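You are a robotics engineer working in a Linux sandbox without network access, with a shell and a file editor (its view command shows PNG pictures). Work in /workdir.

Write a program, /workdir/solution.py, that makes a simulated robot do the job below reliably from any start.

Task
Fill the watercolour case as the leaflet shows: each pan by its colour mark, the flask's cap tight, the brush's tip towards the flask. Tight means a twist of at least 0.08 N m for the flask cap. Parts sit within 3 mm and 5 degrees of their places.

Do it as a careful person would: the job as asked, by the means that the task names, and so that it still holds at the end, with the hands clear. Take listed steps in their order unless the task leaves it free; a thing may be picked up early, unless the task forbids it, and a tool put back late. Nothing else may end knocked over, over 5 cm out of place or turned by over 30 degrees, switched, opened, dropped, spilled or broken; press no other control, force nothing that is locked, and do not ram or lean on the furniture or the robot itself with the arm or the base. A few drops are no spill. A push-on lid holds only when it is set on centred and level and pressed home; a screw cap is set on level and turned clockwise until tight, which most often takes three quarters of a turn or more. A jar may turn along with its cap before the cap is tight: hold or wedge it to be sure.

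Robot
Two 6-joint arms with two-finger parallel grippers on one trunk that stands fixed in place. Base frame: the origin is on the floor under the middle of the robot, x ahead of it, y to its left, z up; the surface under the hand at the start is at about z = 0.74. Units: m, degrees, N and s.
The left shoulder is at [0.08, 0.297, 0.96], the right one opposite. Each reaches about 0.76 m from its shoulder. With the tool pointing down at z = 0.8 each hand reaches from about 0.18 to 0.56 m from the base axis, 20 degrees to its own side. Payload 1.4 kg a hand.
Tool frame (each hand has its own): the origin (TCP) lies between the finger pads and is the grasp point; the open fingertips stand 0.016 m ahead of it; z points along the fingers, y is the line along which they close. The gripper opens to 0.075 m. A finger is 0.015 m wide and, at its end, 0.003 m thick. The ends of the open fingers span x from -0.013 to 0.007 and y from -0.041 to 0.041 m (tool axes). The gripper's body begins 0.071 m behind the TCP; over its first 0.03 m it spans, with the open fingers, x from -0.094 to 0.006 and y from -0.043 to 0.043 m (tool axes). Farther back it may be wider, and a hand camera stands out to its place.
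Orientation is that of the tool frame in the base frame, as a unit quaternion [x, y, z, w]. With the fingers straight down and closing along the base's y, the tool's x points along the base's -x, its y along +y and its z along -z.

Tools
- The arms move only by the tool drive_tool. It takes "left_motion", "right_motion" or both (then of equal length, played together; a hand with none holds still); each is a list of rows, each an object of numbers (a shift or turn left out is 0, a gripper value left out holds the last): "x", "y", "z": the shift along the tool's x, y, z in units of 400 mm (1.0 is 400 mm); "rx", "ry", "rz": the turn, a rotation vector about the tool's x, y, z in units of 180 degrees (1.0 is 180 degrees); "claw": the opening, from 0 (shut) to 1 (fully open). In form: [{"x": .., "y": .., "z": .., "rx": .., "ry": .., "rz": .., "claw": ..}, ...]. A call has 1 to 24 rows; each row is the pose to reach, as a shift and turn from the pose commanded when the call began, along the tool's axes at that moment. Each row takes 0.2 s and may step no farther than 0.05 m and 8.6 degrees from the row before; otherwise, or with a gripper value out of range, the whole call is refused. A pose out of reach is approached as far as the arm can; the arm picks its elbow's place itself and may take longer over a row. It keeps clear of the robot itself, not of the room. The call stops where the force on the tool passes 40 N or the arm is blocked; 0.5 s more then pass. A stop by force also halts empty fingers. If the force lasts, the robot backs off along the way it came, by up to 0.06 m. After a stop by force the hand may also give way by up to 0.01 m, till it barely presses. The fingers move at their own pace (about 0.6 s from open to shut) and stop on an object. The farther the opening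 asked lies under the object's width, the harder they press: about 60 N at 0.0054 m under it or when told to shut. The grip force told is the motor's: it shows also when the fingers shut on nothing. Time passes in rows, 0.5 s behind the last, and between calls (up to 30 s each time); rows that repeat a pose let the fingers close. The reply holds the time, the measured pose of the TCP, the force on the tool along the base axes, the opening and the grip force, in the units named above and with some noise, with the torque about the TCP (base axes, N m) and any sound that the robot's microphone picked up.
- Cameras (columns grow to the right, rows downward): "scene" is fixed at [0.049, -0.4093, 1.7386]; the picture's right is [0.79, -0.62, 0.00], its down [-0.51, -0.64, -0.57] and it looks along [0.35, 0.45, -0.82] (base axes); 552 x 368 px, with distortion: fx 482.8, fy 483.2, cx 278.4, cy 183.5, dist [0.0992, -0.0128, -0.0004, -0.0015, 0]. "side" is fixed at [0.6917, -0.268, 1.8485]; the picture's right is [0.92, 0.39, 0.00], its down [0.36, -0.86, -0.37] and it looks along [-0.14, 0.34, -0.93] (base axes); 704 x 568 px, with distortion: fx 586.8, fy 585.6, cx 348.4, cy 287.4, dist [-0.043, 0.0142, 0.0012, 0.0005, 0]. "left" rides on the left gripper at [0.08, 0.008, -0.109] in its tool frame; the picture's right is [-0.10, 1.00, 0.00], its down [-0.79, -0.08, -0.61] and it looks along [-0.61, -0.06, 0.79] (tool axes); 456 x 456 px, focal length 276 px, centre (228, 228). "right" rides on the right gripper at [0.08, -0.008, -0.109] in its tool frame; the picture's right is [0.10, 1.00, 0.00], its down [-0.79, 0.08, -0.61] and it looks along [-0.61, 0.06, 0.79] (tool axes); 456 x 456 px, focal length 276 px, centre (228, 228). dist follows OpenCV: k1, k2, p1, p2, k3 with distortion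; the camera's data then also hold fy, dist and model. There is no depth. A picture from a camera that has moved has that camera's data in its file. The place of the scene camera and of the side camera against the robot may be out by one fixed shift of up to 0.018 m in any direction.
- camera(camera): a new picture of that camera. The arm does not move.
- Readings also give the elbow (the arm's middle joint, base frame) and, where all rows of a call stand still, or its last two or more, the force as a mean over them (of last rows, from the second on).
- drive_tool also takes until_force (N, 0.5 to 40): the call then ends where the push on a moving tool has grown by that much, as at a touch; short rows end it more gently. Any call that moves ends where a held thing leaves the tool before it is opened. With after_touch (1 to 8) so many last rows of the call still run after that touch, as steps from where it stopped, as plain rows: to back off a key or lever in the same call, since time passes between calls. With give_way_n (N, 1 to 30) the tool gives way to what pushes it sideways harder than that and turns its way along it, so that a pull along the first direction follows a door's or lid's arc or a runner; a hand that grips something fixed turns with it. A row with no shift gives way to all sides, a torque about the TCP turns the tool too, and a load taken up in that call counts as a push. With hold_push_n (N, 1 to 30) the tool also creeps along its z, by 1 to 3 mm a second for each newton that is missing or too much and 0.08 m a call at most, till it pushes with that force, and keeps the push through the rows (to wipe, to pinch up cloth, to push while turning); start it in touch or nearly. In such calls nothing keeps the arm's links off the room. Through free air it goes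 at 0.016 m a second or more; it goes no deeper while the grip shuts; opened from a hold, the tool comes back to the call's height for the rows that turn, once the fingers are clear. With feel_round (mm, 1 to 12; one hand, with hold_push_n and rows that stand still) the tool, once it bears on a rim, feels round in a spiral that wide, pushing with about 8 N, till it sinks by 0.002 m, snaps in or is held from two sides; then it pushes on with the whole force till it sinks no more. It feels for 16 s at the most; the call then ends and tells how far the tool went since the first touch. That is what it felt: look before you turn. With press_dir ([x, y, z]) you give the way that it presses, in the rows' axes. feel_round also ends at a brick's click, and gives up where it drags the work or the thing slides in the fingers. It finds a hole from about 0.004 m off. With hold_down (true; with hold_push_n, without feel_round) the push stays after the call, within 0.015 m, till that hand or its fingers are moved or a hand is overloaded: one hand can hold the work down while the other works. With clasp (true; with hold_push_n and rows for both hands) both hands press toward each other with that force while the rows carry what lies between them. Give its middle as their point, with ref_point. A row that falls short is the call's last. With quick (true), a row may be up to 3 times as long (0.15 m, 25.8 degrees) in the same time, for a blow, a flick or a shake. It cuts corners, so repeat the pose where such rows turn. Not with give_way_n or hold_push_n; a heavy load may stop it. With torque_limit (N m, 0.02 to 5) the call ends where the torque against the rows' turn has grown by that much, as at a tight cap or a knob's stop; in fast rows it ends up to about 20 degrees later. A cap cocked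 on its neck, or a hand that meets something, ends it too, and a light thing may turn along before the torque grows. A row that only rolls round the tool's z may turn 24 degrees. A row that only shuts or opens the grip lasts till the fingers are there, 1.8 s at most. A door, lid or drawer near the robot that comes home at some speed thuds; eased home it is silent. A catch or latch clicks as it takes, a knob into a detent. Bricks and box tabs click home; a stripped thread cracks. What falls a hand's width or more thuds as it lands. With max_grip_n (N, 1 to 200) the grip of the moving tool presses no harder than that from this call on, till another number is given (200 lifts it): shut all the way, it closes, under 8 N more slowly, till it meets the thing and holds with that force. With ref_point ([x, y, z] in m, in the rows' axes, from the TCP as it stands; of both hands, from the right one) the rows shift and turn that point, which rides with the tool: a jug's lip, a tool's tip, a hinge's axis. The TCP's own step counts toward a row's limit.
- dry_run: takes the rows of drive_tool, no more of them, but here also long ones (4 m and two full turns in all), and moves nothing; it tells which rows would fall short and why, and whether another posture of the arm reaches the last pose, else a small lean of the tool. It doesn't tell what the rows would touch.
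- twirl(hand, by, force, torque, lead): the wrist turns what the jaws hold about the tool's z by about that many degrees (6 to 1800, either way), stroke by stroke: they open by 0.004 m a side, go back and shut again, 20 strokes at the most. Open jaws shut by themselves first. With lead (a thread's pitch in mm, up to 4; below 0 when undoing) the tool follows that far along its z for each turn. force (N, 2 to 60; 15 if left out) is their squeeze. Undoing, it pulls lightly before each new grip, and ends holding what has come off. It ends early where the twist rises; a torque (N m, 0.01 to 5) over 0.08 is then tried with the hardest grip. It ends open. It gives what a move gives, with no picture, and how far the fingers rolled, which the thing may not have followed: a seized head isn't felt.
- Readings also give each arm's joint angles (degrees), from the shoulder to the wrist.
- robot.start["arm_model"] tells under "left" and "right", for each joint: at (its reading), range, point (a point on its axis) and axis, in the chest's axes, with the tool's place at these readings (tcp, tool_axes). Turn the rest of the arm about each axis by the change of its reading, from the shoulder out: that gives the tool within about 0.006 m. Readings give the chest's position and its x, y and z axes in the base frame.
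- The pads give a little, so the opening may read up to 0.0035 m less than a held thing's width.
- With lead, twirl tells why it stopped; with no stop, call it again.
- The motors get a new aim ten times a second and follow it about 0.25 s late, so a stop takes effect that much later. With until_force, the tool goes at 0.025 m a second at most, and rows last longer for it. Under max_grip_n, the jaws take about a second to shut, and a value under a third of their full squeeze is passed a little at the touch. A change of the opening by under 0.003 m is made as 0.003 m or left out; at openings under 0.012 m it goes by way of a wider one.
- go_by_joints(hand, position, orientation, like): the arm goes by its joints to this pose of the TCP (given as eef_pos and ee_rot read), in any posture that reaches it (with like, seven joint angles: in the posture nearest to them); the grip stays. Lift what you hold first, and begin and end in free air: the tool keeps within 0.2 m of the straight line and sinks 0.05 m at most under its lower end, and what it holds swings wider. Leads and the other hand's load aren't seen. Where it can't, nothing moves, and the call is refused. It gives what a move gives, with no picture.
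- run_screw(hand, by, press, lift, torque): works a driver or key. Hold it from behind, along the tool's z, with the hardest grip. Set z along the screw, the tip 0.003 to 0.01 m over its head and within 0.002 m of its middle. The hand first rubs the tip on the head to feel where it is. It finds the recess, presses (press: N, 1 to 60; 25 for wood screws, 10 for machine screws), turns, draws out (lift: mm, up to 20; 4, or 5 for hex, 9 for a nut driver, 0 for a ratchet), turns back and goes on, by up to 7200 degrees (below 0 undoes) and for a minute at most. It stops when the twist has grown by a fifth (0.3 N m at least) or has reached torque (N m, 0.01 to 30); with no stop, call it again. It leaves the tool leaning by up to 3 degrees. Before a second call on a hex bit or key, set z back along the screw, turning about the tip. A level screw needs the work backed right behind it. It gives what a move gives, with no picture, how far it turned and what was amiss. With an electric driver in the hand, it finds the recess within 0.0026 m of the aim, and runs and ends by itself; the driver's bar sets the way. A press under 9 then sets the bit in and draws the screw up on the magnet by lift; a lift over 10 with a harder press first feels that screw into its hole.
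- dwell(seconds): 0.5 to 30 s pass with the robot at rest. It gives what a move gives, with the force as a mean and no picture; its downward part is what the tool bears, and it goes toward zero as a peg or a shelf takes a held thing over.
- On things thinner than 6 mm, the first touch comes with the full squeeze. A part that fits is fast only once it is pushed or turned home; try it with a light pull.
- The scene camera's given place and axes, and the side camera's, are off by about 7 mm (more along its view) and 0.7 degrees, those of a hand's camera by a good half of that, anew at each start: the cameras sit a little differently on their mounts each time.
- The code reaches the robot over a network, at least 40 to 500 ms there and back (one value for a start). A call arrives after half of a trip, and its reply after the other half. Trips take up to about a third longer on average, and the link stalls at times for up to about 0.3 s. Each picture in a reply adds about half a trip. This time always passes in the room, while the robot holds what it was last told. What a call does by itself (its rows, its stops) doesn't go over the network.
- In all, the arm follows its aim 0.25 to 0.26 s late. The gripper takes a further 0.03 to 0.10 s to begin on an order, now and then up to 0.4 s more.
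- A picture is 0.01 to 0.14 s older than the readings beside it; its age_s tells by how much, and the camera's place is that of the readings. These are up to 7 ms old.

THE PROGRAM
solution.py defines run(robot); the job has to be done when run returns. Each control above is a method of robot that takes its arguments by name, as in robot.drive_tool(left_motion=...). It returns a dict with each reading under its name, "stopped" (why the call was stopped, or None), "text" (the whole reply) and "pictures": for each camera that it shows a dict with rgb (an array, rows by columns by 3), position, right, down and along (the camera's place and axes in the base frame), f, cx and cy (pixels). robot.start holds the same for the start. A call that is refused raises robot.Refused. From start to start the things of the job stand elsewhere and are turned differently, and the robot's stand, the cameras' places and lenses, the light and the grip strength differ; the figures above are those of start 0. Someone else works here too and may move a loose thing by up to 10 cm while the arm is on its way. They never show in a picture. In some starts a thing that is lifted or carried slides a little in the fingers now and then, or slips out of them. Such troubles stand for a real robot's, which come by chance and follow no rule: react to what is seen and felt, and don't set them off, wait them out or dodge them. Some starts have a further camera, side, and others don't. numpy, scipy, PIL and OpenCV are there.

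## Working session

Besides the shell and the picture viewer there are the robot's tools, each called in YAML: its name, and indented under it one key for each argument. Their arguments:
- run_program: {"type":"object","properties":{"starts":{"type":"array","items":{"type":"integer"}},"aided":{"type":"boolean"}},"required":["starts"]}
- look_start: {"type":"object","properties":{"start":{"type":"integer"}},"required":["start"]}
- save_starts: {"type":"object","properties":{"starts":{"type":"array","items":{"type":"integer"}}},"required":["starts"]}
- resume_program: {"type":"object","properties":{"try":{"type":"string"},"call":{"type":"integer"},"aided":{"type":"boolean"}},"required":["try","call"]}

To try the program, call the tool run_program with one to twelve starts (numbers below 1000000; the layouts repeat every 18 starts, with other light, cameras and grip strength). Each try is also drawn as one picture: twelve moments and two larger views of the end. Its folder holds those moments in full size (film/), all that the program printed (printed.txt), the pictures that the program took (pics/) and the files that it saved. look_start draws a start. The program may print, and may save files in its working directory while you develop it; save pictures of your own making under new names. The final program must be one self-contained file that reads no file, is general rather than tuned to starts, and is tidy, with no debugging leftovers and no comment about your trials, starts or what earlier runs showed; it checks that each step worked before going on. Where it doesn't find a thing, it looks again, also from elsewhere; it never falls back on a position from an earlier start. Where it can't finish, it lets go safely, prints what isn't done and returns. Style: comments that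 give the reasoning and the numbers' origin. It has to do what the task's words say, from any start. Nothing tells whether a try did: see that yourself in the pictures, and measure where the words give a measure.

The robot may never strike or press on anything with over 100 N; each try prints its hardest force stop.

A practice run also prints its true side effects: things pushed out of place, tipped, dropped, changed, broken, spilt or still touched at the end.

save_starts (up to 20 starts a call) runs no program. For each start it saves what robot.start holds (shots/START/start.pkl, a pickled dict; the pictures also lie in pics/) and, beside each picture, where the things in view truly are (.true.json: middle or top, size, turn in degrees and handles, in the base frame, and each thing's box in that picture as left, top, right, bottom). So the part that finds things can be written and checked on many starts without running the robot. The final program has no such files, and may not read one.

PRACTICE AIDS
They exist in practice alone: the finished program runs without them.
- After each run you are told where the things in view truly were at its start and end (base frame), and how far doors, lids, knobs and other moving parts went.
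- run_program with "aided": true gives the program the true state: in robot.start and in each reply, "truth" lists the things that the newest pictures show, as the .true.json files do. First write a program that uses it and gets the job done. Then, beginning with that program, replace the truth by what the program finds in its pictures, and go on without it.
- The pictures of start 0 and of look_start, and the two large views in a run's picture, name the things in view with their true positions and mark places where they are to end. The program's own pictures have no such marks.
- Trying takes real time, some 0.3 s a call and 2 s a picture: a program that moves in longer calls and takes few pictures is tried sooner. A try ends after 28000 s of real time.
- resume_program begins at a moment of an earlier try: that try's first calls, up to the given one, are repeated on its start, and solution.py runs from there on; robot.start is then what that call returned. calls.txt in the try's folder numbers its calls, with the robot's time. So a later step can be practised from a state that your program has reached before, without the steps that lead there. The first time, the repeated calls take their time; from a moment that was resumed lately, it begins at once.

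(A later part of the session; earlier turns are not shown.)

```bash
cd /workdir; wc -l parts/*.py; cat parts/p8_steps.py
```

```text
    11 parts/p0_head.py
   147 parts/p1_geom.py
   293 parts/p2_vision.py
   192 parts/p3_models.py
   225 parts/p4_hand.py
   430 parts/p5_find.py
   259 parts/p6_plan.py
   274 parts/p7_job.py
   337 parts/p8_steps.py
  2168 total


# ---------------------------------------------------------------- the job

class Job(Handler):
    # How far above its place each kind first meets the case: pins, pocket, socket, neck and cradles.
    ENTRY = {INSERT: 11.6 * MM, PAN: PLATE, FLASK: SOCKET_TOP - FLOOR, CAP: FLASK_TOP - SHOULDER, BRUSH: 6 * MM}

    capped = False          # once set on, the cap holds to the flask and can only be turned
    tight = False

    def look_past(self, hold, place):
        """Find the case where the held thing hides too much of it, or where it has been pushed aside."""
        hand, start = hold.hand, hold.hand.pose
        for aside in (0, 0.07, -0.07):
            T = hand.lifted(start @ shift(y=aside), 0.06)
            if hand.margin(T) > 2 * DEG:
                hand.travel(T, T[2, 3])
                self.at[hold.name], picture = hold.pose, hand.look()
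                if self.see_base(picture, place) or self.see_case(picture) and self.see_base(picture, place):
                    return True
        return False

    def aim(self, hold, place, height):
        """Bring the held thing that far above its place, by pictures that show both. The shut fingers may
        hide nearly all of the brush."""
        hand, seen_past = hold.hand, False
        for _ in range(4):
            picture = hand.look()
            if not (self.holds(hold) and (self.see_held(hold, picture) or hold.kind is BRUSH)):
                return False
            if not (self.see_base(picture, place) or seen_past or (seen_past := self.look_past(hold, place))):
                return False
            T = shift(z=height) @ self.at['case'] @ place @ hold.grasp
            off = norm(to_vec(inv(T) @ hand.pose) * np.repeat((1, 0.1), 3))
            if off < 7 * MM:
                return True
            if hand.margin(T) < 0.5 * DEG:
                return False
            if off > 0.02:
                self.carry(hold, T @ inv(hold.grasp))
            else:
                hand.move(T, speed=0.05)
        return False

    def is_down(self, hold, goal, attempt):
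        """A thing that has missed stays 6 mm up or more. The readings are good to about 3 mm, so where they
        leave a doubt twice, the thing is let go of and a picture decides."""
        limit = 4 * MM if hold.kind is PAN and not attempt else 5.3 * MM
        return self.holds(hold) and hold.pose[2, 3] - goal[2, 3] < limit

    def lower(self, hold, goal, attempt):
        """Straight down. Where the insert comes to rest on the pins, it is rubbed over them in a widening
        spiral; friction in the joints swallows about half of its radius."""
        hand, T, entry = hold.hand, goal @ hold.grasp, self.ENTRY[hold.kind]
        hand.move(shift(z=entry + 3 * MM) @ T, speed=0.04)
        self.settle(hand, shift(z=entry + 3 * MM) @ T, 1 * MM)
        if hold.kind is INSERT:
            hand.move(shift(z=entry - 6 * MM) @ T, speed=0.02)
            for ring in range(4):
                if hold.pose[2, 3] - goal[2, 3] < entry - 4.5 * MM or not self.holds(hold):
                    break
                spiral = zip(np.linspace(1 + ring, 2 + ring, 12) * 1.2 * MM, np.arange(12) * 30 * DEG + attempt * 2)
                hand.follow([shift(r * np.cos(angle), r * np.sin(angle), entry - 7 * MM) @ T for r, angle in spiral])
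        hand.move(shift(z=-3 * MM) @ T, speed=0.03)
        return self.is_down(hold, goal, attempt)

    def tip_in(self, hold, goal, attempt):
        """A square foot has 0.5 mm of play, less than the arm can aim. So it is tilted till one corner is
        3 mm lower than the next, that corner is dipped in well clear of the walls and slid against them.
        The arm yields about 1.5 mm to a newton, so the command goes well beyond the walls, and deeper after a miss."""
        hand, kind, ways, dip = hold.hand, hold.kind, [], (5.5 if attempt else 4) * MM
        rim = shift(z=self.ENTRY[kind]) @ goal
        for sx, sy in itertools.product((1, -1), repeat=2):
            corner = shift(*kind.half * (sx, sy))
            tilt = np.array([0, 0, 0, *(1.5 * MM / kind.half[::-1] * (-sy, sx)), 0])

            def held(out, depth, share):
                return rim @ corner @ shift(out * sx, out * sy, -depth) @ from_vec(share * tilt) @ inv(corner)

            way = [held(-3.5 * MM, -6 * MM, 1), held(-3.5 * MM, dip, 1), held(5 * MM, dip + 0.5 * MM, 1),
                   held(4 * MM, dip + 0.5 * MM, 0), held(0, self.ENTRY[kind] + 2.5 * MM, 0)]
            tools = np.array(way) @ hold.grasp
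            gap = min(self.clearance(T @ hold.grasp, hold.width, hold.name)
                      for T in (held(-3.5 * MM, 2.5 * MM, 1), held(0, 3 * MM, 1)))
            if kind is PAN:
                gap = min(gap, self.distances(apply(way[0], kind.footprint), hold.name).min())
            ways.append((strain(hand, tools).max() + max(0, 4 * MM - gap) / MM, tools))
        ways.sort(key=lambda way: way[0])
        ways = [tools for cost, tools in ways if cost <= ways[0][0] + 3]
        first, *rest = ways[attempt % len(ways)]
        hand.move(shift(z=8 * MM) @ first, first, speed=0.04)
        self.settle(hand, first)
        hand.move(*rest, speed=0.02)
        return self.is_down(hold, goal, attempt)

    def tip_on(self, hold, goal, attempt):
        """The cap has as little play. Tilted towards a finger, its low side hooks over the neck and is drawn
        against it; the flask is loose enough in its socket to centre itself. A first touch well off centre
        gives the neck's height as the arm reads it, and a cap that is on lies 4 mm lower."""
        hand, neck = hold.hand, shift(z=self.ENTRY[CAP]) @ goal
        across = unit(hold.grasp[:3, 1] * (1, 1, 0))

        def held(side, out, up, tilt=0):
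            """The tool with the cap out to that side of the neck and up from it (mm), and tilted (degrees)."""
            change = np.r_[(side * out * across + up * UP) * MM, side * tilt * DEG * np.cross(UP, across)]
            return neck @ from_vec(change) @ hold.grasp

        sides = sorted((1, -1), key=lambda side: strain(hand, held(side, 4, 5, 18)))
        sides = [side for side in sides if hand.margin(held(side, 4, 5, 18)) > 1 * DEG] or sides
        hand.move(held(sides[0], 7, 5), held(sides[0], 7, -4.5), speed=0.03)
        neck = shift(z=hold.pose[2, 3] - neck[2, 3]) @ neck
        for k, draw in enumerate(((1.5, 1.5, -0.5, 3.5), (3.5, -0.5, 1.5, 1.5))[attempt % 2]):
            side = sides[k % len(sides)]
            hand.move(shift(z=5 * MM) @ hand.pose, held(side, 4.5, 5, 18), held(side, 4.5, 0.7, 18), speed=0.04)
            self.settle(hand, held(side, 4.5, 0.7, 18), 1 * MM)
            hand.move(held(side, -draw, 0.7, 18), held(side, -draw, -2, 10), held(side, -draw, -4), held(side, 0, -7),
                      speed=0.02)
            self.capped = self.holds(hold) and hold.pose[2, 3] < neck[2, 3] - 2 * MM
            if self.capped or not self.holds(hold):
                break
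        return self.capped

    def twist(self, hand, stroke):
        """Turn the gripped cap through these poses; True if it held fast, None if the grip missed it. The twist
        is read less what the empty wrist's friction shows, and is taken to 0.2 N m, well over the 0.08 asked for."""
        idle = hand.twist
        hand.drive([hand.command], 0, max_grip_n=35)          # the pads slip at about 0.4 N m and spare the thread
        if not -4 * MM < hand.gap - 2 * CAP_RADIUS < 2.5 * MM:
            return None
        free = hand.follow(shift(z=-1.5 * MM) @ stroke, torque_limit=0.15)
        if free and hand.twist - idle < 0.13:
            return False
        for _ in range(8):
            hand.drive([hand.command @ turn('z', 2.5 * DEG)] * 2)
            if hand.twist - idle > 0.2:
                break
        fast = hand.twist - idle > 0.15          # short of 0.2 N m only where the case turns along
        hand.drive([hand.read] * 2)
        return fast

    def tighten(self):
        """Screw the cap down in quarter turns; the square socket holds the flask. Fingertips that bear on the
        flask's shoulder would feel like a tight cap, so it has to hold fast once more in a higher grip."""
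        place = self.places['cap'] @ shift(z=6.5 * MM)
        tips = (self.at['case'] @ place)[:3, 3]
        strokes = [(hand, np.array([grasp_pose(tips, hand.azimuth(tips) + (first - angle) * DEG, 0)
                                    for angle in range(-5, span + 1, 5)]))
                   for hand in self.hands for span in (90, 45) for first in range(-60, 111, 10)]
        hand, stroke = min(strokes, key=lambda option: strain(*option, 6 * DEG).max() + 60 / len(option[1])
                           + 20 * norm(option[0].pose[:3, 3] - tips))
        wide, in_a_row, higher = 2 * CAP_RADIUS + 16 * MM, 0, 0.0
        if norm(hand.pose[:3, 3] - stroke[0, :3, 3]) > 0.02:
            self.use(hand)
            hand.travel(hand.lifted(stroke[0], self.HOVER), gap=wide)
            self.see_base(hand.look(), place)
            stroke = shift(*(self.at['case'] @ place)[:3, 3] - tips) @ stroke
        for _ in range(2 + 1080 // (5 * len(stroke) - 10)):          # three turns at the most
            poses = shift(z=higher) @ stroke
            hand.fingers(wide)
            hand.move(*self.round_to(hand, poses[0]), poses[1], speed=0.16)
            self.settle(hand, poses[1])
            fast = self.twist(hand, poses[2:])
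            if fast is None:          # the grip has missed the cap
                higher = max(higher - 1.5 * MM, -3 * MM)
            else:
                in_a_row, higher = (in_a_row + 1, 2 * MM) if fast else (0, higher)
            if in_a_row == 2:
                break
        hand.drive([hand.command], wide, max_grip_n=200)
        hand.hold, self.tight = None, in_a_row == 2
        hand.rise(self.HOVER, 0.05)
        if self.check(hand, 'cap'):
            return self.tight
        where = self.at.pop('cap')
        self.capped = not self.sits(hand.look(), 'flask')          # a bare neck: the cap has come off
        self.at['cap'], self.tight = where, self.tight and self.capped
        return False

    @staticmethod
    def round_to(hand, T):
        """Upright poses that lead to T with the wrist rolling the way that its range allows."""
        start = hand.pose
        roll = hand.calibration.readings(T)[5] - hand.q[5]
        angle = roll + wrap(yaw_of(T @ FINGERS_DOWN) - yaw_of(start @ FINGERS_DOWN) - roll)
        return [pose((turn('z', (share - 1) * angle) @ T)[:3, :3], start[:3, 3] + share * (T[:3, 3] - start[:3, 3]))
                for share in (1 / 3, 2 / 3, 1)]

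    def sits(self, picture, name):
        """Whether the picture shows the thing in its place. One that rests on a rim is so tilted or raised
        that a third of its edges miss."""
        kind, place = KINDS[name], self.places[name]
        if not self.see_base(picture, place):
            return False
        T = inv(picture.T) @ self.at['case'] @ place
        T = facing(T) if kind is BRUSH else T
        top = self.at['case'][2, 3] + place[2, 3] + kind.height
        view = picture.without([body for body in self.bodies(name) if body[:, 2].max() > top + 2 * MM])
        edges = kind.edges.above(self.ENTRY[kind] + 2 * MM) if kind in (PAN, FLASK) else kind.edges
        sigma = np.array([(2 if kind is BRUSH else 0.7) * MM, 0.7 * MM, 0.5 * MM, 0.5 * DEG, 0.5 * DEG, 1 * DEG])
        fit = fit_edges(view, edges, T, sigma, (4, 2, 1.5, 1.5))
        if kind is BRUSH and not (agrees(fit, 'ferrule') or agrees(fit, 'end')):      # nothing else fixes it lengthwise
            return False
        near = norm((inv(T) @ fit.T)[:3, 3]) < {CAP: 1.7, BRUSH: 2.0}.get(kind, 2.3) * MM      # the task allows 3 mm
        return fit.share > 0.82 and fit.whole > 0.4 and near and looks_right(view, kind, fit) and is_named(name, fit)

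    def check(self, hand, name, near=True):
        """Look whether the thing sits in its place: from where the hand is, if that is near, and from elsewhere."""
        self.placed.discard(name)
        self.at[name] = self.at['case'] @ self.places[name]
        target = self.at[name][:3, 3]
        views = [T for _, T in viewpoints(hand, target, target[2] + np.array([0.08, 0.11]), row=150)]
        for T in ([None] * near + views[:25:12])[:3]:
            if T is not None:
                hand.travel(T, gap=Hand.FULL_GAP)
            picture = hand.look()
            if self.sits(picture, name):
                self.placed.add(name)
                self.fallen.discard(name)
                self.set_case(self.at['case'])
                if name == 'insert' and not self.placed & PAINTS.keys():
                    self.read_marks(picture)
                return True
        self.fallen.add(name)
        return False

    def read_marks(self, picture):
        """Give each pan the pocket beside its colour mark. Where marks are hidden, the leaflet's order decides."""
        unlike = -0.5 * np.eye(len(PAINTS))
        for row, (x, y) in zip(unlike, POCKETS):
            mark = patch((x, np.sign(y) * MARK_Y, PLATE), 0.4 * np.array(MARK_HALF))
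            colour = picture.colour(apply(inv(picture.T) @ self.at['insert'], mark))
            if colour is not None:
                row += paint_distances(colour)
        for name, pocket in zip(PAINTS, linear_sum_assignment(unlike.T)[1]):
            self.places[name] = INSERT_PLACE @ shift(*POCKETS[pocket])

    def put_in(self, hold):
        """Seat the held thing and let go of it."""
        hand, name, place = hold.hand, hold.name, inv(self.at['case']) @ hold.goal
        height = self.ENTRY[hold.kind] + 18 * MM
        seat = {PAN: self.tip_in, FLASK: self.tip_in, CAP: self.tip_on}.get(hold.kind, self.lower)
        self.carry(hold, shift(z=height) @ hold.goal)
        for attempt in range(4):
            if not (self.holds(hold) and self.aim(hold, place, height)):
                break
            goal = self.at['case'] @ place
            if seat(hold, goal, attempt):
                if name == 'cap':
                    return self.tighten()
                self.let_go(hold)
                return self.check(hand, name)
            if self.holds(hold):
                hand.move(shift(z=height) @ goal @ hold.grasp, speed=0.05)
        self.put_back(hold)
        return False

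    def way_in(self, name):
        return self.plan(name, self.at['case'] @ self.variants(name), True)

    def install(self, name):
        hold = self.pick(name, lambda: self.way_in(name))
        return bool(hold) and self.put_in(hold)

    def achieve(self, name):
        """Get one thing into its place, whatever lies between."""
        for attempt in range(6):
            if name == 'cap' and self.capped:
                if self.tighten() or attempt > 1:
                    return self.tight
            elif name not in self.at and not self.search(name):
                return False
            elif self.way_in(name) is None:          # no one grasp serves for taking it and for putting it in
                if not (self.set_aside(name, for_grasp=True) or name == 'insert' and self.pull_insert()
                        or self.bring_case()):
                    return False
                continue
            elif self.install(name):
                return True
            moves = self.case_moves
            if self.view_case(self.nearer('case')) and self.case_moves > moves:
                self.bring_case()
        return False

    def inspect(self):
        """A look at the whole; what is in doubt there is looked at closely. The pans hide much of the insert
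        and the cap hides the flask, but they can't be in their places unless these are."""
        hand = self.nearer('case')
        self.use(hand)
        for _, T in viewpoints(hand, self.at['case'][:3, 3], TABLE + np.array([0.15, 0.19]))[:1]:
            hand.travel(T, gap=Hand.FULL_GAP)
        picture = hand.look()
        self.see_case(picture)
        covered = {'insert': self.placed & PAINTS.keys(), 'flask': self.capped}
        shown = [name for name in self.places if name in self.placed and not covered.get(name)]
        for name in [name for name in shown if not self.sits(picture, name)]:
            hand = self.nearer(name)
            self.use(hand)
            self.check(hand, name, False)

    def missing(self):
        return [name for name in self.places if name not in self.placed or name == 'cap' and not self.tight]

    def work(self):
        self.survey()
        if 'case' not in self.at:
            return
        if self.bring_case():
            self.calibrate()
        for _ in range(3):
            for name in self.missing():
                base = 'insert' if name in PAINTS else 'flask' if name == 'cap' else None
                if base in (None, *self.placed):
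                    self.safely(self.achieve, name)
            self.safely(self.inspect)
            if not self.missing():
                return

    def safely(self, step, *arguments):
        """A step that breaks off, by a refused call or otherwise, must not leave anything in a hand."""
        try:
            step(*arguments)
        except Exception as error:
            print('A step broke off:', repr(error))
            for hand in self.hands:
                hold, hand.hold = hand.hold, None
                if hold and (hold.name == 'case' or hold.name == 'cap' and self.capped):
                    self.safely(self.let_go, hold)
                elif hold:
                    self.safely(self.put_back, hold)


def run(robot):
    job = Job(robot)
    job.safely(job.work)
    job.safely(job.use, None)
    print('Not done: ' + ', '.join(job.missing()) if job.missing() else 'The case is filled.')
```

```bash
cd /workdir; cat parts/p7_job.py
```

```text
# ---------------------------------------------------------------- handling

class Handler(Planner):
    """Taking, carrying and setting down loose things, and dragging the big ones."""

    HOVER = 0.045          # from this far above a grasp the thing shows whole, ahead of the fingertips

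    def settle(self, hand, T, tolerance=1.5 * MM, tries=3):
        """Friction leaves the tool a little off; what is missing is added to the command. The steps are
        small, so that a tool that is caught on something doesn't wind up a push."""
        for _ in range(tries):
            miss = T[:3, 3] - hand.pose[:3, 3]
            if norm(miss) < tolerance or norm(miss) > 0.012:
                break
            hand.drive([shift(*unit(miss) * min(0.8 * norm(miss), 3.5 * MM)) @ hand.command] * 2)
        return norm(T[:3, 3] - hand.pose[:3, 3])

    def close_on(self, hold):
        """From above the thing, go down and shut the fingers. True if they hold its width."""
        hand, T = hold.hand, self.at[hold.name] @ hold.taken
        if norm(hand.pose[:3, 3] - T[:3, 3]) < 0.1 and hand.move(hand.lifted(T, 0.022), T, speed=0.05):
            self.settle(hand, T)
            hand.fingers(0)
            if self.holds(hold):
                # The pads square the thing up and centre it; in their own plane it stays as it stood.
                off = to_vec(inv(T) @ hand.pose) * (1, 0, 1, 0, 1, 0)
                hold.grasp, hand.hold = hold.grasp @ from_vec(off), hold
                return True
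        self.let_go(hold)
        return False

    @staticmethod
    def holds(hold):
        """The pads give, so that the opening reads up to 3.5 mm under the width."""
        return -4 * MM < hold.hand.gap - hold.width < 2.5 * MM

    def opening(self, hold, T):
        """As wide as the neighbours of the thing allow with the tool at T."""
        wide = [gap for gap in hold.width + np.array([22, 16, 11]) * MM if self.clearance(T, gap, hold.name) > 3 * MM]
        return hold.opening if hold.kind is CASE else (*wide, hold.opening)[0]

    def let_go(self, hold):
        hold.hand.fingers(self.opening(hold, hold.hand.pose))
        hold.hand.hold = None
        hold.hand.rise(self.HOVER, 0.05)

    def pick(self, name, choose):
        """Take the thing in the way that choose() gives, after a last look at it; None if there is no way."""
        for _ in range(6):
            hold = choose() if name in self.at else None
            if hold is None:
                return None
            hand, before = hold.hand, self.at[name]
            self.use(hand)
            hand.travel(hand.lifted(before @ hold.taken, self.HOVER), gap=self.opening(hold, before @ hold.taken))
            picture = hand.look()
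            if name in self.fallen:
                seen = self.see_askew(picture, name, 0.015, 15 * DEG)
            else:
                seen = self.see(picture, name, 0.02, 12 * DEG) or self.see(picture, name, 0.13, np.pi)
            if not seen:
                self.search(name)
                continue
            change = to_vec(inv(before) @ self.at[name])
            if norm(change[:3]) > 0.02 or norm(change[3:]) > 12 * DEG or not self.close_on(hold):
                continue
            self.see_held(hold, hand.look(), fresh=True)
            self.fallen.add(name)
            hand.rise(0.025, 0.05)
            if self.holds(hold):
                return hold
            self.put_back(hold)
        return None

    def see_held(self, hold, picture, fresh=False):
        """Measure how the thing sits in the fingers. One picture hardly tells its distance, so it counts as
        being at the height at which it was taken, till it has plainly slid or swung."""
        across, mount = abs(hold.grasp[:3, 1]), hold.hand.calibration.mount
        seen = inv(hold.grasp @ mount)
        roll = inv(seen) @ facing(seen) if hold.kind is BRUSH else np.eye(4)

        def fit(doubt, swing=0, ahead=0, down=0):
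            """doubt is how far it may be off along the pads and in height (mm), and in swing (degrees)."""
            sigma = np.r_[np.interp(across[:2], (0, 1), (doubt[0], 0.3)) * MM, doubt[1] * MM,
                          np.interp(across, (0, 1), (0.4, doubt[2])) * DEG]
            moved = hold.grasp @ shift(ahead * MM) @ turn('y', swing * DEG) @ inv(hold.grasp) @ shift(z=-down * MM)
            T = seen @ moved @ roll
            return fit_edges(picture, hold.kind.edges, T, sigma, (5, 3, 1.5, 1.5), T if swing else seen @ roll)

        if fresh:
            best = max((fit((2, 0.7, 1), ahead=ahead) for ahead in (0, 3, -3)), key=lambda f: f.count)
        else:
            fixed = np.repeat((0.05 * MM, 0.05 * DEG), 3)
            best = still = fit_edges(picture, hold.kind.edges, seen @ roll, fixed, (1.5,))
            for guess in itertools.product((0, 10, -10, 22, -22), (0, 4, -4), (0, 4, 8, 12)):
                if best.share > 0.82:
                    break
                other = fit((1, 4, 2), *guess)
                if other.share > 0.65 and other.count > max(1.3 * still.count, 1.1 * best.count):
                    best = other
        if best.share < 0.45 or best.count < 12:
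            return False
        hold.grasp = inv(mount @ best.T @ inv(roll))
        self.at[hold.name] = hold.pose
        return True

    def carry(self, hold, goal):
        """To the goal, just high enough to clear what lies under the way: should it slip, it won't fall far."""
        hand, T = hold.hand, goal @ hold.grasp
        way = np.array([level(step @ inv(hold.grasp)) for step in [hand.pose] + hand.route(T, 0)])
        tops = [at[2, 3] + max(centre[2] + half[2] for centre, half in KINDS[name].solids)
                for name, at in self.at.items()
                if name != hold.name and room(way, hold.kind.half, apply(at, KINDS[name].footprint)).min() < 0.03]
        hand.travel(T, max(tops + [TABLE + PAN_TOP]) + 0.016 + T[2, 3] - goal[2, 3])
        self.at[hold.name] = hold.pose
        return self.holds(hold)

    def set_down(self, hold, spot):
        """Carry the thing to that spot on the table and press it down a little, so that it surely stands."""
        hand = hold.hand
        if self.carry(hold, shift(z=0.02) @ spot):
            self.see_held(hold, hand.look())
            T = spot @ hold.grasp
            hand.move(hand.lifted(T, 0.01), shift(z=-2 * MM) @ T, speed=0.04)
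        if not self.holds(hold):
            return self.put_back(hold)
        self.at[hold.name] = flat(*hold.pose[:2, 3], spot[2, 3], yaw_of(hold.pose))
        self.fallen.discard(hold.name)
        self.let_go(hold)

    def put_back(self, hold):
        """Empty the hand: what it still holds goes to the nearest free spot, what it has lost is looked for."""
        self.at[hold.name] = hold.pose
        if self.holds(hold):
            spots, costs = self.free_spots(hold.name, [])
            spots = spots[:, None] @ np.array([np.eye(4), turn('z', np.pi)])
            costs = costs[:, None] + strain(hold.hand, spots @ hold.grasp)
            self.set_down(hold, spots[np.unravel_index(costs.argmin(), costs.shape)])
        else:
            hold.hand.hold = None
            hold.hand.rise(self.HOVER, 0.05)
            self.search(hold.name)

    def set_aside(self, name, keep_off=(), for_grasp=False):
        """Move the thing to a free spot, one from which it goes well into the case if for_grasp."""
        def choose():
            spots, costs = self.free_spots(name, keep_off)
            costs = costs + np.minimum(self.ease(name, spots), np.inf if for_grasp else 4) * (1.0 if for_grasp else 0.3)
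            best = np.argsort(costs)[:150]
            return self.plan(name, spots[best], False, costs[best]) if len(best) else None

        if KINDS[name] is INSERT and (hold := choose()):
            self.make_room(name, hold.goal[None])
        hold = self.pick(name, choose)
        if hold:
            self.set_down(hold, hold.goal)
        return bool(hold)

    def stand_up(self, form):
        """Take a tumbled thing with the fingers leaning one way and put it down, leaning the other way, on the
        edge of its foot: so far past its balance that it drops upright. Where the arm can't lean that far,
        the thing is only brought nearer. True if it was moved."""
        kind = KINDS[form]
        edge, balance = shift(-kind.half[0]), np.arctan2(kind.half[0], kind.height / 2)
        angles = np.array([0, *np.minimum(balance + np.array([15, 22, 30, 40]) * DEG, np.pi / 2)])
        tips = np.array([edge @ turn('y', -angle) @ inv(edge) for angle in angles])

        def choose():
            spots, costs = self.free_spots(form, [], 0.03)
            best = np.argsort(costs)[:80]
            return self.plan(form, (spots[best, None] @ tips).reshape(-1, 4, 4), False,
                             costs[best, None] + (12, 3, 1.5, 0.5, 0)) if len(best) else None

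        hold = self.pick(form, choose)
        if hold:
            T = hold.goal @ hold.grasp
            hold.hand.travel(hold.hand.lifted(T, 0.02), TABLE + 0.1)
            if self.holds(hold):
                hold.hand.move(shift(z=-1 * MM) @ T, speed=0.03)
            self.at[form] = hold.pose
            self.let_go(hold)
        return bool(hold)

    def search(self, name):
        """A thing that is found tumbled is stood up, and looked for again."""
        for _ in range(5):
            if super().search(name):
                return True
            form = next((form for form in TUMBLED.get(KINDS[name], ()) if form in self.at), None)
            if form is None or not self.stand_up(form) and form in self.at:
                return False
            if form in self.at:
                self.at[name] = self.at.pop(form)
                self.fallen.add(name)
        return False

    def make_room(self, name, poses):
        """Set aside the small things that this one would meet in those poses."""
        swept = [apply(T, KINDS[name].footprint) for T in (*poses[:-1:4], poses[-1])]
        for other in self.blockers(name, poses, 0.02):
            if KINDS[other] in self.SMALL:
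                self.set_aside(other, swept)

    def bring_case(self):
        """Drag the empty or part-filled case to where both arms reach into it. True if it was moved."""
        moved = False
        for _ in range(8):
            way, blockers = self.case_route()
            if way is None:
                break
            if blockers:
                self.make_room('case', way)
                if self.blockers('case', way, 0.012):
                    continue
            hold, way = self.case_handle(way)
            if hold is None:
                break
            hand = hold.hand
            if not self.view_case(hand) or norm(to_vec(inv(way[0]) @ self.at['case']) * (1, 1, 0, 0, 0, 0.15)) > 0.025:
                continue
            hand.travel(hand.lifted(self.at['case'] @ hold.taken, self.HOVER), gap=hold.opening)
            self.see_base(hand.look(), shift(*hold.taken[:3, 3]))
            if self.close_on(hold):
                grip = inv(self.at['case']) @ hand.pose
                path = [flat(*T[:2, 3], self.at['case'][2, 3], yaw_of(T)) @ grip for T in way[1:]]
                if hand.follow(path):          # the soft arm trails under the load; that is made up for, then eased
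                    hand.drive([shift(*path[-1][:2, 3] - hand.pose[:2, 3]) @ hand.command] * 2)
                    hand.follow([hand.pose])
                self.set_case(hand.pose @ inv(grip))
                self.case_moves, moved = self.case_moves + 1, True
                self.let_go(hold)
            self.view_case(hand)
        return moved

    def pull_insert(self):
        """Hook the shut fingers into a pocket and draw the insert along the table, towards the arm."""
        hand = self.nearer('insert')
        for _ in range(3):
            now = self.at['insert']
            inward = np.arctan2(*(ARM_BASE[hand.side][:2] - now[:2, 3])[::-1])
            length = max(0.06, norm(ARM_BASE[hand.side][:2] - now[:2, 3]) - 0.5)
            ways = [(abs(angle) / 40, slide(now, shift(*turn('z', inward + angle * DEG)[:3, 0] * length
                                                       / np.cos(angle * DEG)) @ now)) for angle in range(-40, 41, 10)]
            way = min(ways, key=lambda way: way[0] + self.toll(self.blockers('insert', way[1], 0.02)))[1]
            self.make_room('insert', way)
            pull = way[-1, :3, 3] - now[:3, 3]
            options = []
            for pocket, swing, lean in itertools.product(POCKETS, range(-90, 91, 30), range(0, 46, 5)):
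                tips = apply(now, (*pocket, 2.5 * MM))
                T = flat(*tips, hand.azimuth(tips)) @ turn('y', -lean * DEG) @ tool_pose((0, 0, 0), swing * DEG)
                T = shift(z=TIP_HALF * np.sin(lean * DEG)) @ T @ shift(z=-FINGERTIP)
                arm = tips - now[:3, 3]          # pulled ahead of its middle, the insert trails without turning
                cost = strain(hand, T) + strain(hand, shift(*pull) @ T) + (lean / 30) ** 2
                options.append((cost + 4 * (1 - unit(arm) @ unit(pull)), T))
            T = next((T for cost, T in sorted(options, key=lambda option: option[0])
                      if np.isfinite(cost) and self.clearance(T, 0.0, None) > 1.5 * MM), None)
            if T is None:
                return False
            self.use(hand)
            hand.travel(hand.lifted(T, self.HOVER), gap=0)
            if not self.see(hand.look(), 'insert', 0.025, 12 * DEG):
                if not self.search('insert'):
                    return False
                continue
            T = self.at['insert'] @ inv(now) @ T
            hand.move(hand.lifted(T, 0.02), T, speed=0.05)
            self.settle(hand, T)
            hand.move(shift(*pull) @ T, speed=0.05)
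            hand.rise(self.HOVER, 0.05)
            self.at['insert'] = shift(*pull) @ self.at['insert']
            return self.search('insert')
        return False
```

```bash
cd /workdir; cat parts/p4_hand.py; cat parts/p0_head.py
```

```text
# ---------------------------------------------------------------- one arm with its camera

class Calibration:
    """What lies between an arm's readings and the truth: an offset for each joint (6 values), the camera's
    place on its mount (6) and a shift and tilt of the arm's base (5). It is found from views of the case,
    which is known to stand level on the table, and from the look of the fingers."""

    # The task names errors of 2 to 6 degrees at the tool, and about 4 mm and 0.4 degrees at the mount.
    SPREAD = np.r_[[1 * DEG] * 3, [2.5 * DEG] * 3, [4 * MM] * 3, [0.5 * DEG] * 3, [15 * MM] * 3, [0.6 * DEG] * 2]
    PLAY = 0.12 * DEG            # the joints' backlash, which no offset accounts for

    def __init__(self, side, given_mount):
        self.side, self.given_mount = side, given_mount
        self.values, self.gain = np.zeros(len(self.SPREAD)), np.ones(3)
        self.views, self.fingers, self.anchors = [], None, {}

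    @property
    def known(self):
        return len(self.views) > 3

    @property
    def mount(self):
        return from_vec(self.values[6:12]) @ self.given_mount

    @property
    def base(self):
        return shift(*ARM_BASE[self.side]) @ from_vec([*self.values[12:], 0]) @ shift(*-ARM_BASE[self.side])

    def tool(self, q):
        """True pose of the tool at these joint readings."""
        return self.base @ forward(self.side, q + self.values[:6])

    def readings(self, T):
        """Joint readings at which the tool truly is at T."""
        return joints_for(self.side, inv(self.base) @ T) - self.values[:6]

    def slopes(self, q, T):
        """How each value shifts and turns a frame T that rides on the camera, in that frame's axes."""
        frames = [inv(T) @ self.base @ F for F in joint_frames(self.side, q + self.values[:6])]
        joints = [adjoint(F)[:, axis] for F, axis in zip(frames, (5, 4, 4, 4, 3, 5))]
        return np.column_stack([*joints, adjoint(frames[6]), adjoint(inv(T) @ shift(*ARM_BASE[self.side]))[:, :5]])

    def solve(self):
        """Least squares over the views (joint readings, fit, number of the case's place at the time)."""
        places = {place: self.tool(q) @ self.mount @ fit.T for q, fit, place in self.views}
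        places = {place: flat(*T[:2, 3], TABLE, yaw_of(T)) for place, T in places.items()}
        count = len(self.values)
        unknowns = np.eye(count + 3 * len(places))
        own, of_place = unknowns[:count], dict(zip(places, unknowns[count:].reshape(-1, 3, len(unknowns))))
        usual = tool_pose((0.35, ARM_BASE[self.side][1], 0.8), 0.0)
        for iteration in range(8):
            terms = []          # slopes, what is missing, and its covariance
            for q, fit, place in self.views:
                T = self.tool(q) @ self.mount @ fit.T
                J = self.slopes(q, T)
                terms.append((J @ own - np.eye(6)[:, (0, 1, 5)] @ of_place[place], to_vec(inv(T) @ places[place]),
                              fit.covariance() + self.PLAY ** 2 * J[:, :6] @ J[:, :6].T))
            if self.fingers:
                terms.append((own[6:12], to_vec(inv(self.mount @ self.fingers.T)), self.fingers.covariance()))
            for place in self.anchors.keys() & places.keys():      # where the other arm has seen the case
                terms.append((of_place[place], to_vec(inv(places[place]) @ self.anchors[place])[[0, 1, 5]],
                              np.diag([2 * MM, 2 * MM, 0.5 * DEG]) ** 2))
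            # However the tool is turned from its reading, the task puts its place within some millimetres.
            q = joints_for(self.side, usual)
            J = self.slopes(q, self.tool(q))[:3]
            J[:, 6:12] = 0
            terms.append((J @ own, (inv(self.tool(q)) @ usual)[:3, 3], np.eye(3) * (6 * MM) ** 2))
            normal = own.T @ np.diag(self.SPREAD ** -2 - 1) @ own + unknowns
            right = -own.T @ (self.values / self.SPREAD ** 2)
            for J, miss, covariance in terms:
                weight = np.linalg.inv(covariance)
                if iteration > 2:          # by now a view that still disagrees is a wrong one
                    weight /= 1 + miss @ weight @ miss / 20
                normal += J.T @ weight @ J
                right += J.T @ weight @ miss
            step = np.linalg.solve(normal, right)
            self.values = self.values + own @ step
            for place, rows in of_place.items():
                x, y, yaw = rows @ step
                places[place] = places[place] @ flat(x, y, 0, yaw)


def into_trunk(T):
    """How far the hand's camera is too near the trunk at these poses. The robot keeps it ahead of
    x = 0.186 m below the shoulders; the rest is for the error of the readings."""
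    camera = T[..., :3, :3] @ (0.08, 0, -0.109) + T[..., :3, 3]
    return np.maximum(0.2 - camera[..., 0], 0) * (camera[..., 2] < 1.02)


class Hand:
    """Moves one arm in true poses. The rows of a call count from the last command, so that is kept here."""

    # Friction leaves each joint about this far short of its command, so it is led by as much.
    LEAD = np.array([0.2, 0.7, 0.5, 0.35, 0.3, 0.35]) * DEG
    FULL_GAP = 0.075
    BODY_ROW = 312               # the gripper's body fills the hand camera's picture from here down

    def __init__(self, robot, side):
        self.robot, self.side = robot, side
        self.outward = 1 if side == 'left' else -1
        self.take(robot.dwell(seconds=0.5))
        self.command, self.astray, self.hold = self.read, False, None
        given = Picture(robot.camera(camera=side)['pictures'][side]).given
        self.calibration = Calibration(side, inv(self.read) @ given)

    def take(self, reply):
        self.reply = reply
        self.read = pose(Rotation.from_quat(reply[self.side + '_ee_rot']).as_matrix(), reply[self.side + '_eef_pos'])
        self.q, self.gap = joints_for(self.side, self.read), reply[self.side + '_finger_gap']
        self.twist = reply[self.side + '_moment'][2]

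    @property
    def pose(self):
        return self.calibration.tool(self.q)

    def azimuth(self, p):
        return np.arctan2(*(np.asarray(p)[:2] - ARM_BASE[self.side][:2])[::-1])

    def margin(self, T):
        """Angle to the nearest joint limit at one true pose or a stack of them."""
        q = self.calibration.readings(T)
        return np.where(into_trunk(T) > 0, -1.0, np.minimum(q - JOINT_LOW, JOINT_HIGH - q).min(-1))

    def drive(self, commands, gap=None, **options):
        """Send the commands (poses as read) in as few calls as may be. False if the arm was stopped or
        fell short; the robot then counts on from a pose that it doesn't tell."""
        steps = []
        for T in commands:          # a row may step 0.05 m and 8.6 degrees
            last = steps[-1] if steps else self.command
            change = to_vec(inv(last) @ T)
            count = 1 + int(max(norm(change[:3]) / 0.048, norm(change[3:]) / (8 * DEG)))
            steps += [between(last, T, (k + 1) / count) for k in range(count)]
        while steps:
            batch, steps = steps[:20], steps[20:]          # 20 rows stay under half a turn
            rows = [dict(zip(('x', 'y', 'z', 'rx', 'ry', 'rz'),
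                             map(float, to_vec(inv(self.command) @ T).round(7) / np.repeat((0.4, np.pi), 3))))
                    for T in batch]
            if gap is not None:
                rows[0]['claw'] = float(np.clip(gap / self.FULL_GAP, 0, 1))
            self.take(self.robot.drive_tool(**{self.side + '_motion': rows}, **options))
            if self.reply['stopped'] or 'out of reach' in self.reply['text']:
                self.command, self.astray = self.read, True
                return False
            self.command = batch[-1]
            self.astray |= norm(self.read[:3, 3] - self.command[:3, 3]) > 0.03          # twice the arm's sag
        return True

    def fingers(self, gap):
        self.drive([self.command], gap)

    def follow(self, path, gap=None, rest=1, **options):
        """Go along true poses, each joint led by its friction in the way that it moves, and rest for some rows."""
        commands, before = [], self.q
        for q in self.calibration.readings(np.array(path)):
            lead = self.LEAD * np.clip((q - before) / (0.15 * DEG), -1, 1)
            commands.append(forward(self.side, np.clip(q + lead, JOINT_LOW, JOINT_HIGH)))
            before = q
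        return self.drive(commands + rest * commands[-1:], gap, **options)

    def move(self, *goals, speed=0.1, gap=None, **options):
        """In straight lines through the goals at about that many metres a second; a row takes 0.2 s."""
        path = [self.pose]
        for T in goals:
            start = path[-1]
            change = to_vec(inv(start) @ T)
            count = 1 + int(max(norm(change[:3]), 0.25 * norm(change[3:])) / (0.2 * speed))
            path += [between(start, T, (k + 1) / count) for k in range(count)]
        return self.follow(path[1:], gap, **options)

    def lifted(self, T, rise):
        """T raised; where that would overstretch the arm it is also drawn towards the shoulder."""
        inward = unit(ARM_BASE[self.side][:2] - T[:2, 3])
        raised = np.array([shift(*inward * back, max(rise, 0.0)) @ T for back in np.arange(0, 0.1, 0.004)])
        return raised[np.argmax(self.margin(raised) >= min(self.margin(T), 10 * DEG) - 1e-6)]

    def rise(self, by, speed=0.1):
        """Straight up into free air, where go_by_joints can make a lost command known again."""
        done = self.move(self.lifted(self.pose, by), speed=speed)
        if self.astray:
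            T = self.read
            try:
                self.take(self.robot.go_by_joints(
                    hand=self.side, position=T[:3, 3].tolist(), like=list(self.reply[self.side + '_joint angles']),
                    orientation=Rotation.from_matrix(T[:3, :3]).as_quat().tolist()))
                self.command, self.astray = T, False
            except self.robot.Refused:
                pass
        return done

    def route(self, T, height):
        """A way to T with evenly turning joints and with the TCP at that height or above."""
        start = self.pose
        ends = [self.lifted(end, height - end[2, 3]) for end in (start, T)]
        q = self.calibration.readings(np.array(ends))
        count = 1 + int(max(abs(q[1] - q[0]).max() / (7 * DEG), norm(ends[1][:3, 3] - ends[0][:3, 3]) / 0.035))
        across = [self.calibration.tool(q[0] + (q[1] - q[0]) * k / count) for k in range(count + 1)]
        across = [self.lifted(step, height - step[2, 3]) for step in across]
        across = [shift(into_trunk(step)) @ step for step in across]

        def upright(a, b):
            shares = np.linspace(0, 1, 2 + int(norm(a[:3, 3] - b[:3, 3]) / 0.02))
            return [between(a, b, share) for share in shares[1:-1]]

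        path = upright(start, ends[0]) + across + upright(ends[1], T) + [T]
        return [b for a, b in zip([start] + path, path) if norm(to_vec(inv(a) @ b)) > 1e-4] or [T]

    def travel(self, T, height=TABLE + 0.1, gap=None):
        """To T and to rest, as a picture is older than its pose. A nearly straight arm needs 2 s for that."""
        rest = 10 if self.calibration.readings(T)[2] < 40 * DEG else 3
        for higher in (0, 0.04):
            if self.astray:
                self.rise(0.03)
            if self.follow(self.route(T, height + higher), gap, rest):
                return True
        return False

    def look(self):
        """A picture from the hand, with the fingers masked and the camera's true pose in T."""
        picture = Picture(self.robot.camera(camera=self.side)['pictures'][self.side], self.calibration)
        picture.clear[self.BODY_ROW:] = 0
        for hull in finger_hulls(self.gap):       # an unknown mount may be off by 7 mm, or 14 pixels
            picture.cover(apply(inv(self.calibration.mount), hull), 2 if self.calibration.fingers else 14)
        return picture
"""Fill the watercolour case: insert, eight pans by their colour marks, flask, cap screwed tight, brush.

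The parts have about 0.5 mm of play and the arms' readings are off by several millimetres and degrees, so:
  1. The hand cameras scan the table. Things are found by fitting models of their edges to the pictures.
  2. Views of the case, which stands level on the table, give each arm's joint offsets and camera mount.
  3. The case is dragged to where both arms reach into it with their fingers about upright.
  4. Each part is looked at, taken, measured in the fingers against the case, and felt into its place.
  5. A picture has to show it there. What has slipped, tumbled or been moved is looked for and taken again.

Lengths are in metres and angles in radians, unless MM or DEG stands beside them.
"""
```

```bash
cd /workdir; cat dev/x7.py; cat dev/build.sh; cat dev/lg.sh; grep -n -i "brush" runs/049_start148/dev.txt | cut -c1-220 | head -60
```

```text
def run(robot):
    try: _run(Counted(robot))
    finally: dump()
cd /workdir/parts; cat p[0-9]*.py > /workdir/dev/lib.py
if [ -n "$1" ] && [ "$1" != final ]; then cat /workdir/dev/lib.py /workdir/dev/hooks.py /workdir/dev/$1 > /workdir/solution.py; fi
if [ "$1" = "final" ]; then cp /workdir/dev/lib.py /workdir/solution.py; fi
#!/bin/sh
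# log of a run between two call numbers
awk -v a=$2 -v b=$3 '$1>=a && $1<=b' /workdir/runs/$1*/dev.txt | grep -vE "retake|settle|^ *[0-9]+ +[<>] (pick|install|put_in)|carry.*True|aim.*True|see_base.*True|view_case.*True${4:+|$4}" | sed -E 's/ +/ /g; s/ c[0-9.]+ gap/ g/; s/ lean/ l/' | cut -c1-${5:-140}
5:  76  survey = None {'case': '(597.1,-54.0,0.0,-7.2)', 'insert': '(674.8,171.4,-1.3,8.6)', 'flask': '(480.0,-291.5,-0.7,17.5)', 'cap': '(576.0,-370.4,0.1,0.7)', 'brush': '(725.6,-345.5,17.5,-71.9)', 'rest': '(725.6,-34
311: 444 > achieve brush
312: 444  > install brush
313: 444   > pick brush 
314: 447     see p102 brush 20.0m 209.4m = True (726.7,-347.2,18.3,-71.4)true(723,-348,12,-71,t0)
316: 451     close_on <brush right w10 lean41 c4.3 gap32.0> = False 
317: 453     see p103 brush 20.0m 209.4m = True (721.4,-349.2,19.7,-68.0)true(719,-351,12,-68,t0)
319: 458     close_on <brush right w10 lean41 c4.3 gap32.0> = False 
320: 460     see p104 brush 20.0m 209.4m = True (725.3,-348.9,19.3,-67.2)true(722,-352,12,-67,t0)
322: 463     close_on <brush right w10 lean36 c4.3 gap8.5> = True 
323: 464     see_held <brush right w10 lean36 c4.3 gap8.5> p105 = True [-2.1 -0.2 -0.1 -0.   0.5 -0.1]
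324: 465   < pick = <brush right w10 lean36 c4.3 gap8.5> 
325: 465   > put_in <brush right w10 lean36 c4.3 gap8.5>
326: 467     carry <brush right w10 lean36 c4.3 gap8.5> (341.4,-137.3,48.1,-9.7) = True 
327: 468     see_held <brush right w10 lean36 c4.3 gap8.5> p106 = True [ 0.  0.  0.  0. -0. -0.]
329: 468     aim <brush right w10 lean36 c4.3 gap8.5> (-16.1,-58.0,-716.0,0.0) 24.0m = True 
331: 473     lower <brush right w10 lean36 c4.3 gap8.5> (339.6,-137.8,22.6,-9.9) 0 = True [-0.8 -0.5  0.4  0.   0.2 -0. ]
333: 476     sits p107 brush = True fit70/0.97 [-1.5 -0.   0.2  0.  -0.6 -0.1] true(338,-139,17,-10,t36)
337: 476 CHECKPOINT achieve ('brush',) t=954.8 cpu=69
358: 478   sits p108 brush = False fit50/0.98 [-2.5  0.   0.2 -0.  -0.5 -0.2] true(338,-139,17,-10,t36)
360: 480   sits p109 brush = False fit71/0.99 [-2.1  0.1 -0.4 -0.  -0.3 -0.4] true(338,-139,17,-10,t36)
362: 482   sits p110 brush = False fit66/0.97 [-2.6  0.   0.1 -0.  -0.1 -0.3] true(338,-139,17,-10,t36)
364: 484   sits p111 brush = False fit72/1.00 [-2.1  0.2 -0.7 -0.  -0.1 -0.3] true(338,-139,17,-10,t36)
366: 484 > achieve brush
367: 484  > install brush
368: 484   > pick brush 
369: 486     see_askew p112 brush 15.0m 261.8m = True brush(338.1,-138.6,23.4,-10.3)t1true(338,-139,17,-10,t36)
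371: 491     close_on <brush right w10 lean0 c0.0 gap8.7> = True 
372: 492     see_held <brush right w10 lean0 c0.0 gap8.7> p113 = True [-0.2  0.1  0.1  0.  -0.2  0. ]
373: 493   < pick = <brush right w10 lean0 c0.0 gap8.7> 
374: 493   > put_in <brush right w10 lean0 c0.0 gap8.7>
375: 494     carry <brush right w10 lean0 c0.0 gap8.7> (340.7,-137.5,47.6,-9.6) = True 
376: 495     see_held <brush right w10 lean0 c0.0 gap8.7> p114 = True [-0. -0. -0.  0. -0.  0.]
378: 495     aim <brush right w10 lean0 c0.0 gap8.7> (-16.1,-58.0,-716.0,0.0) 24.0m = True 
380: 499     lower <brush right w10 lean0 c0.0 gap8.7> (339.9,-138.6,23.2,-9.9) 0 = True [-1.7 -0.4  0.1 -0.1  0.1  0. ]
382: 502     sits p115 brush = True fit71/0.99 [-1.6 -0.4  0.1  0.   0.4  0.1] true(339,-139,17,-10,t36)
386: 502 CHECKPOINT achieve ('brush',) t=992.7 cpu=72
407: 504   sits p116 brush = False fit51/1.00 [-2.1 -0.4  0.2  0.  -0.3 -0. ] true(339,-139,17,-10,t36)
409: 506   sits p117 brush = True fit70/0.97 [-1.8 -0.2 -0.4  0.  -0.3 -0.2] true(339,-139,17,-10,t36)
```

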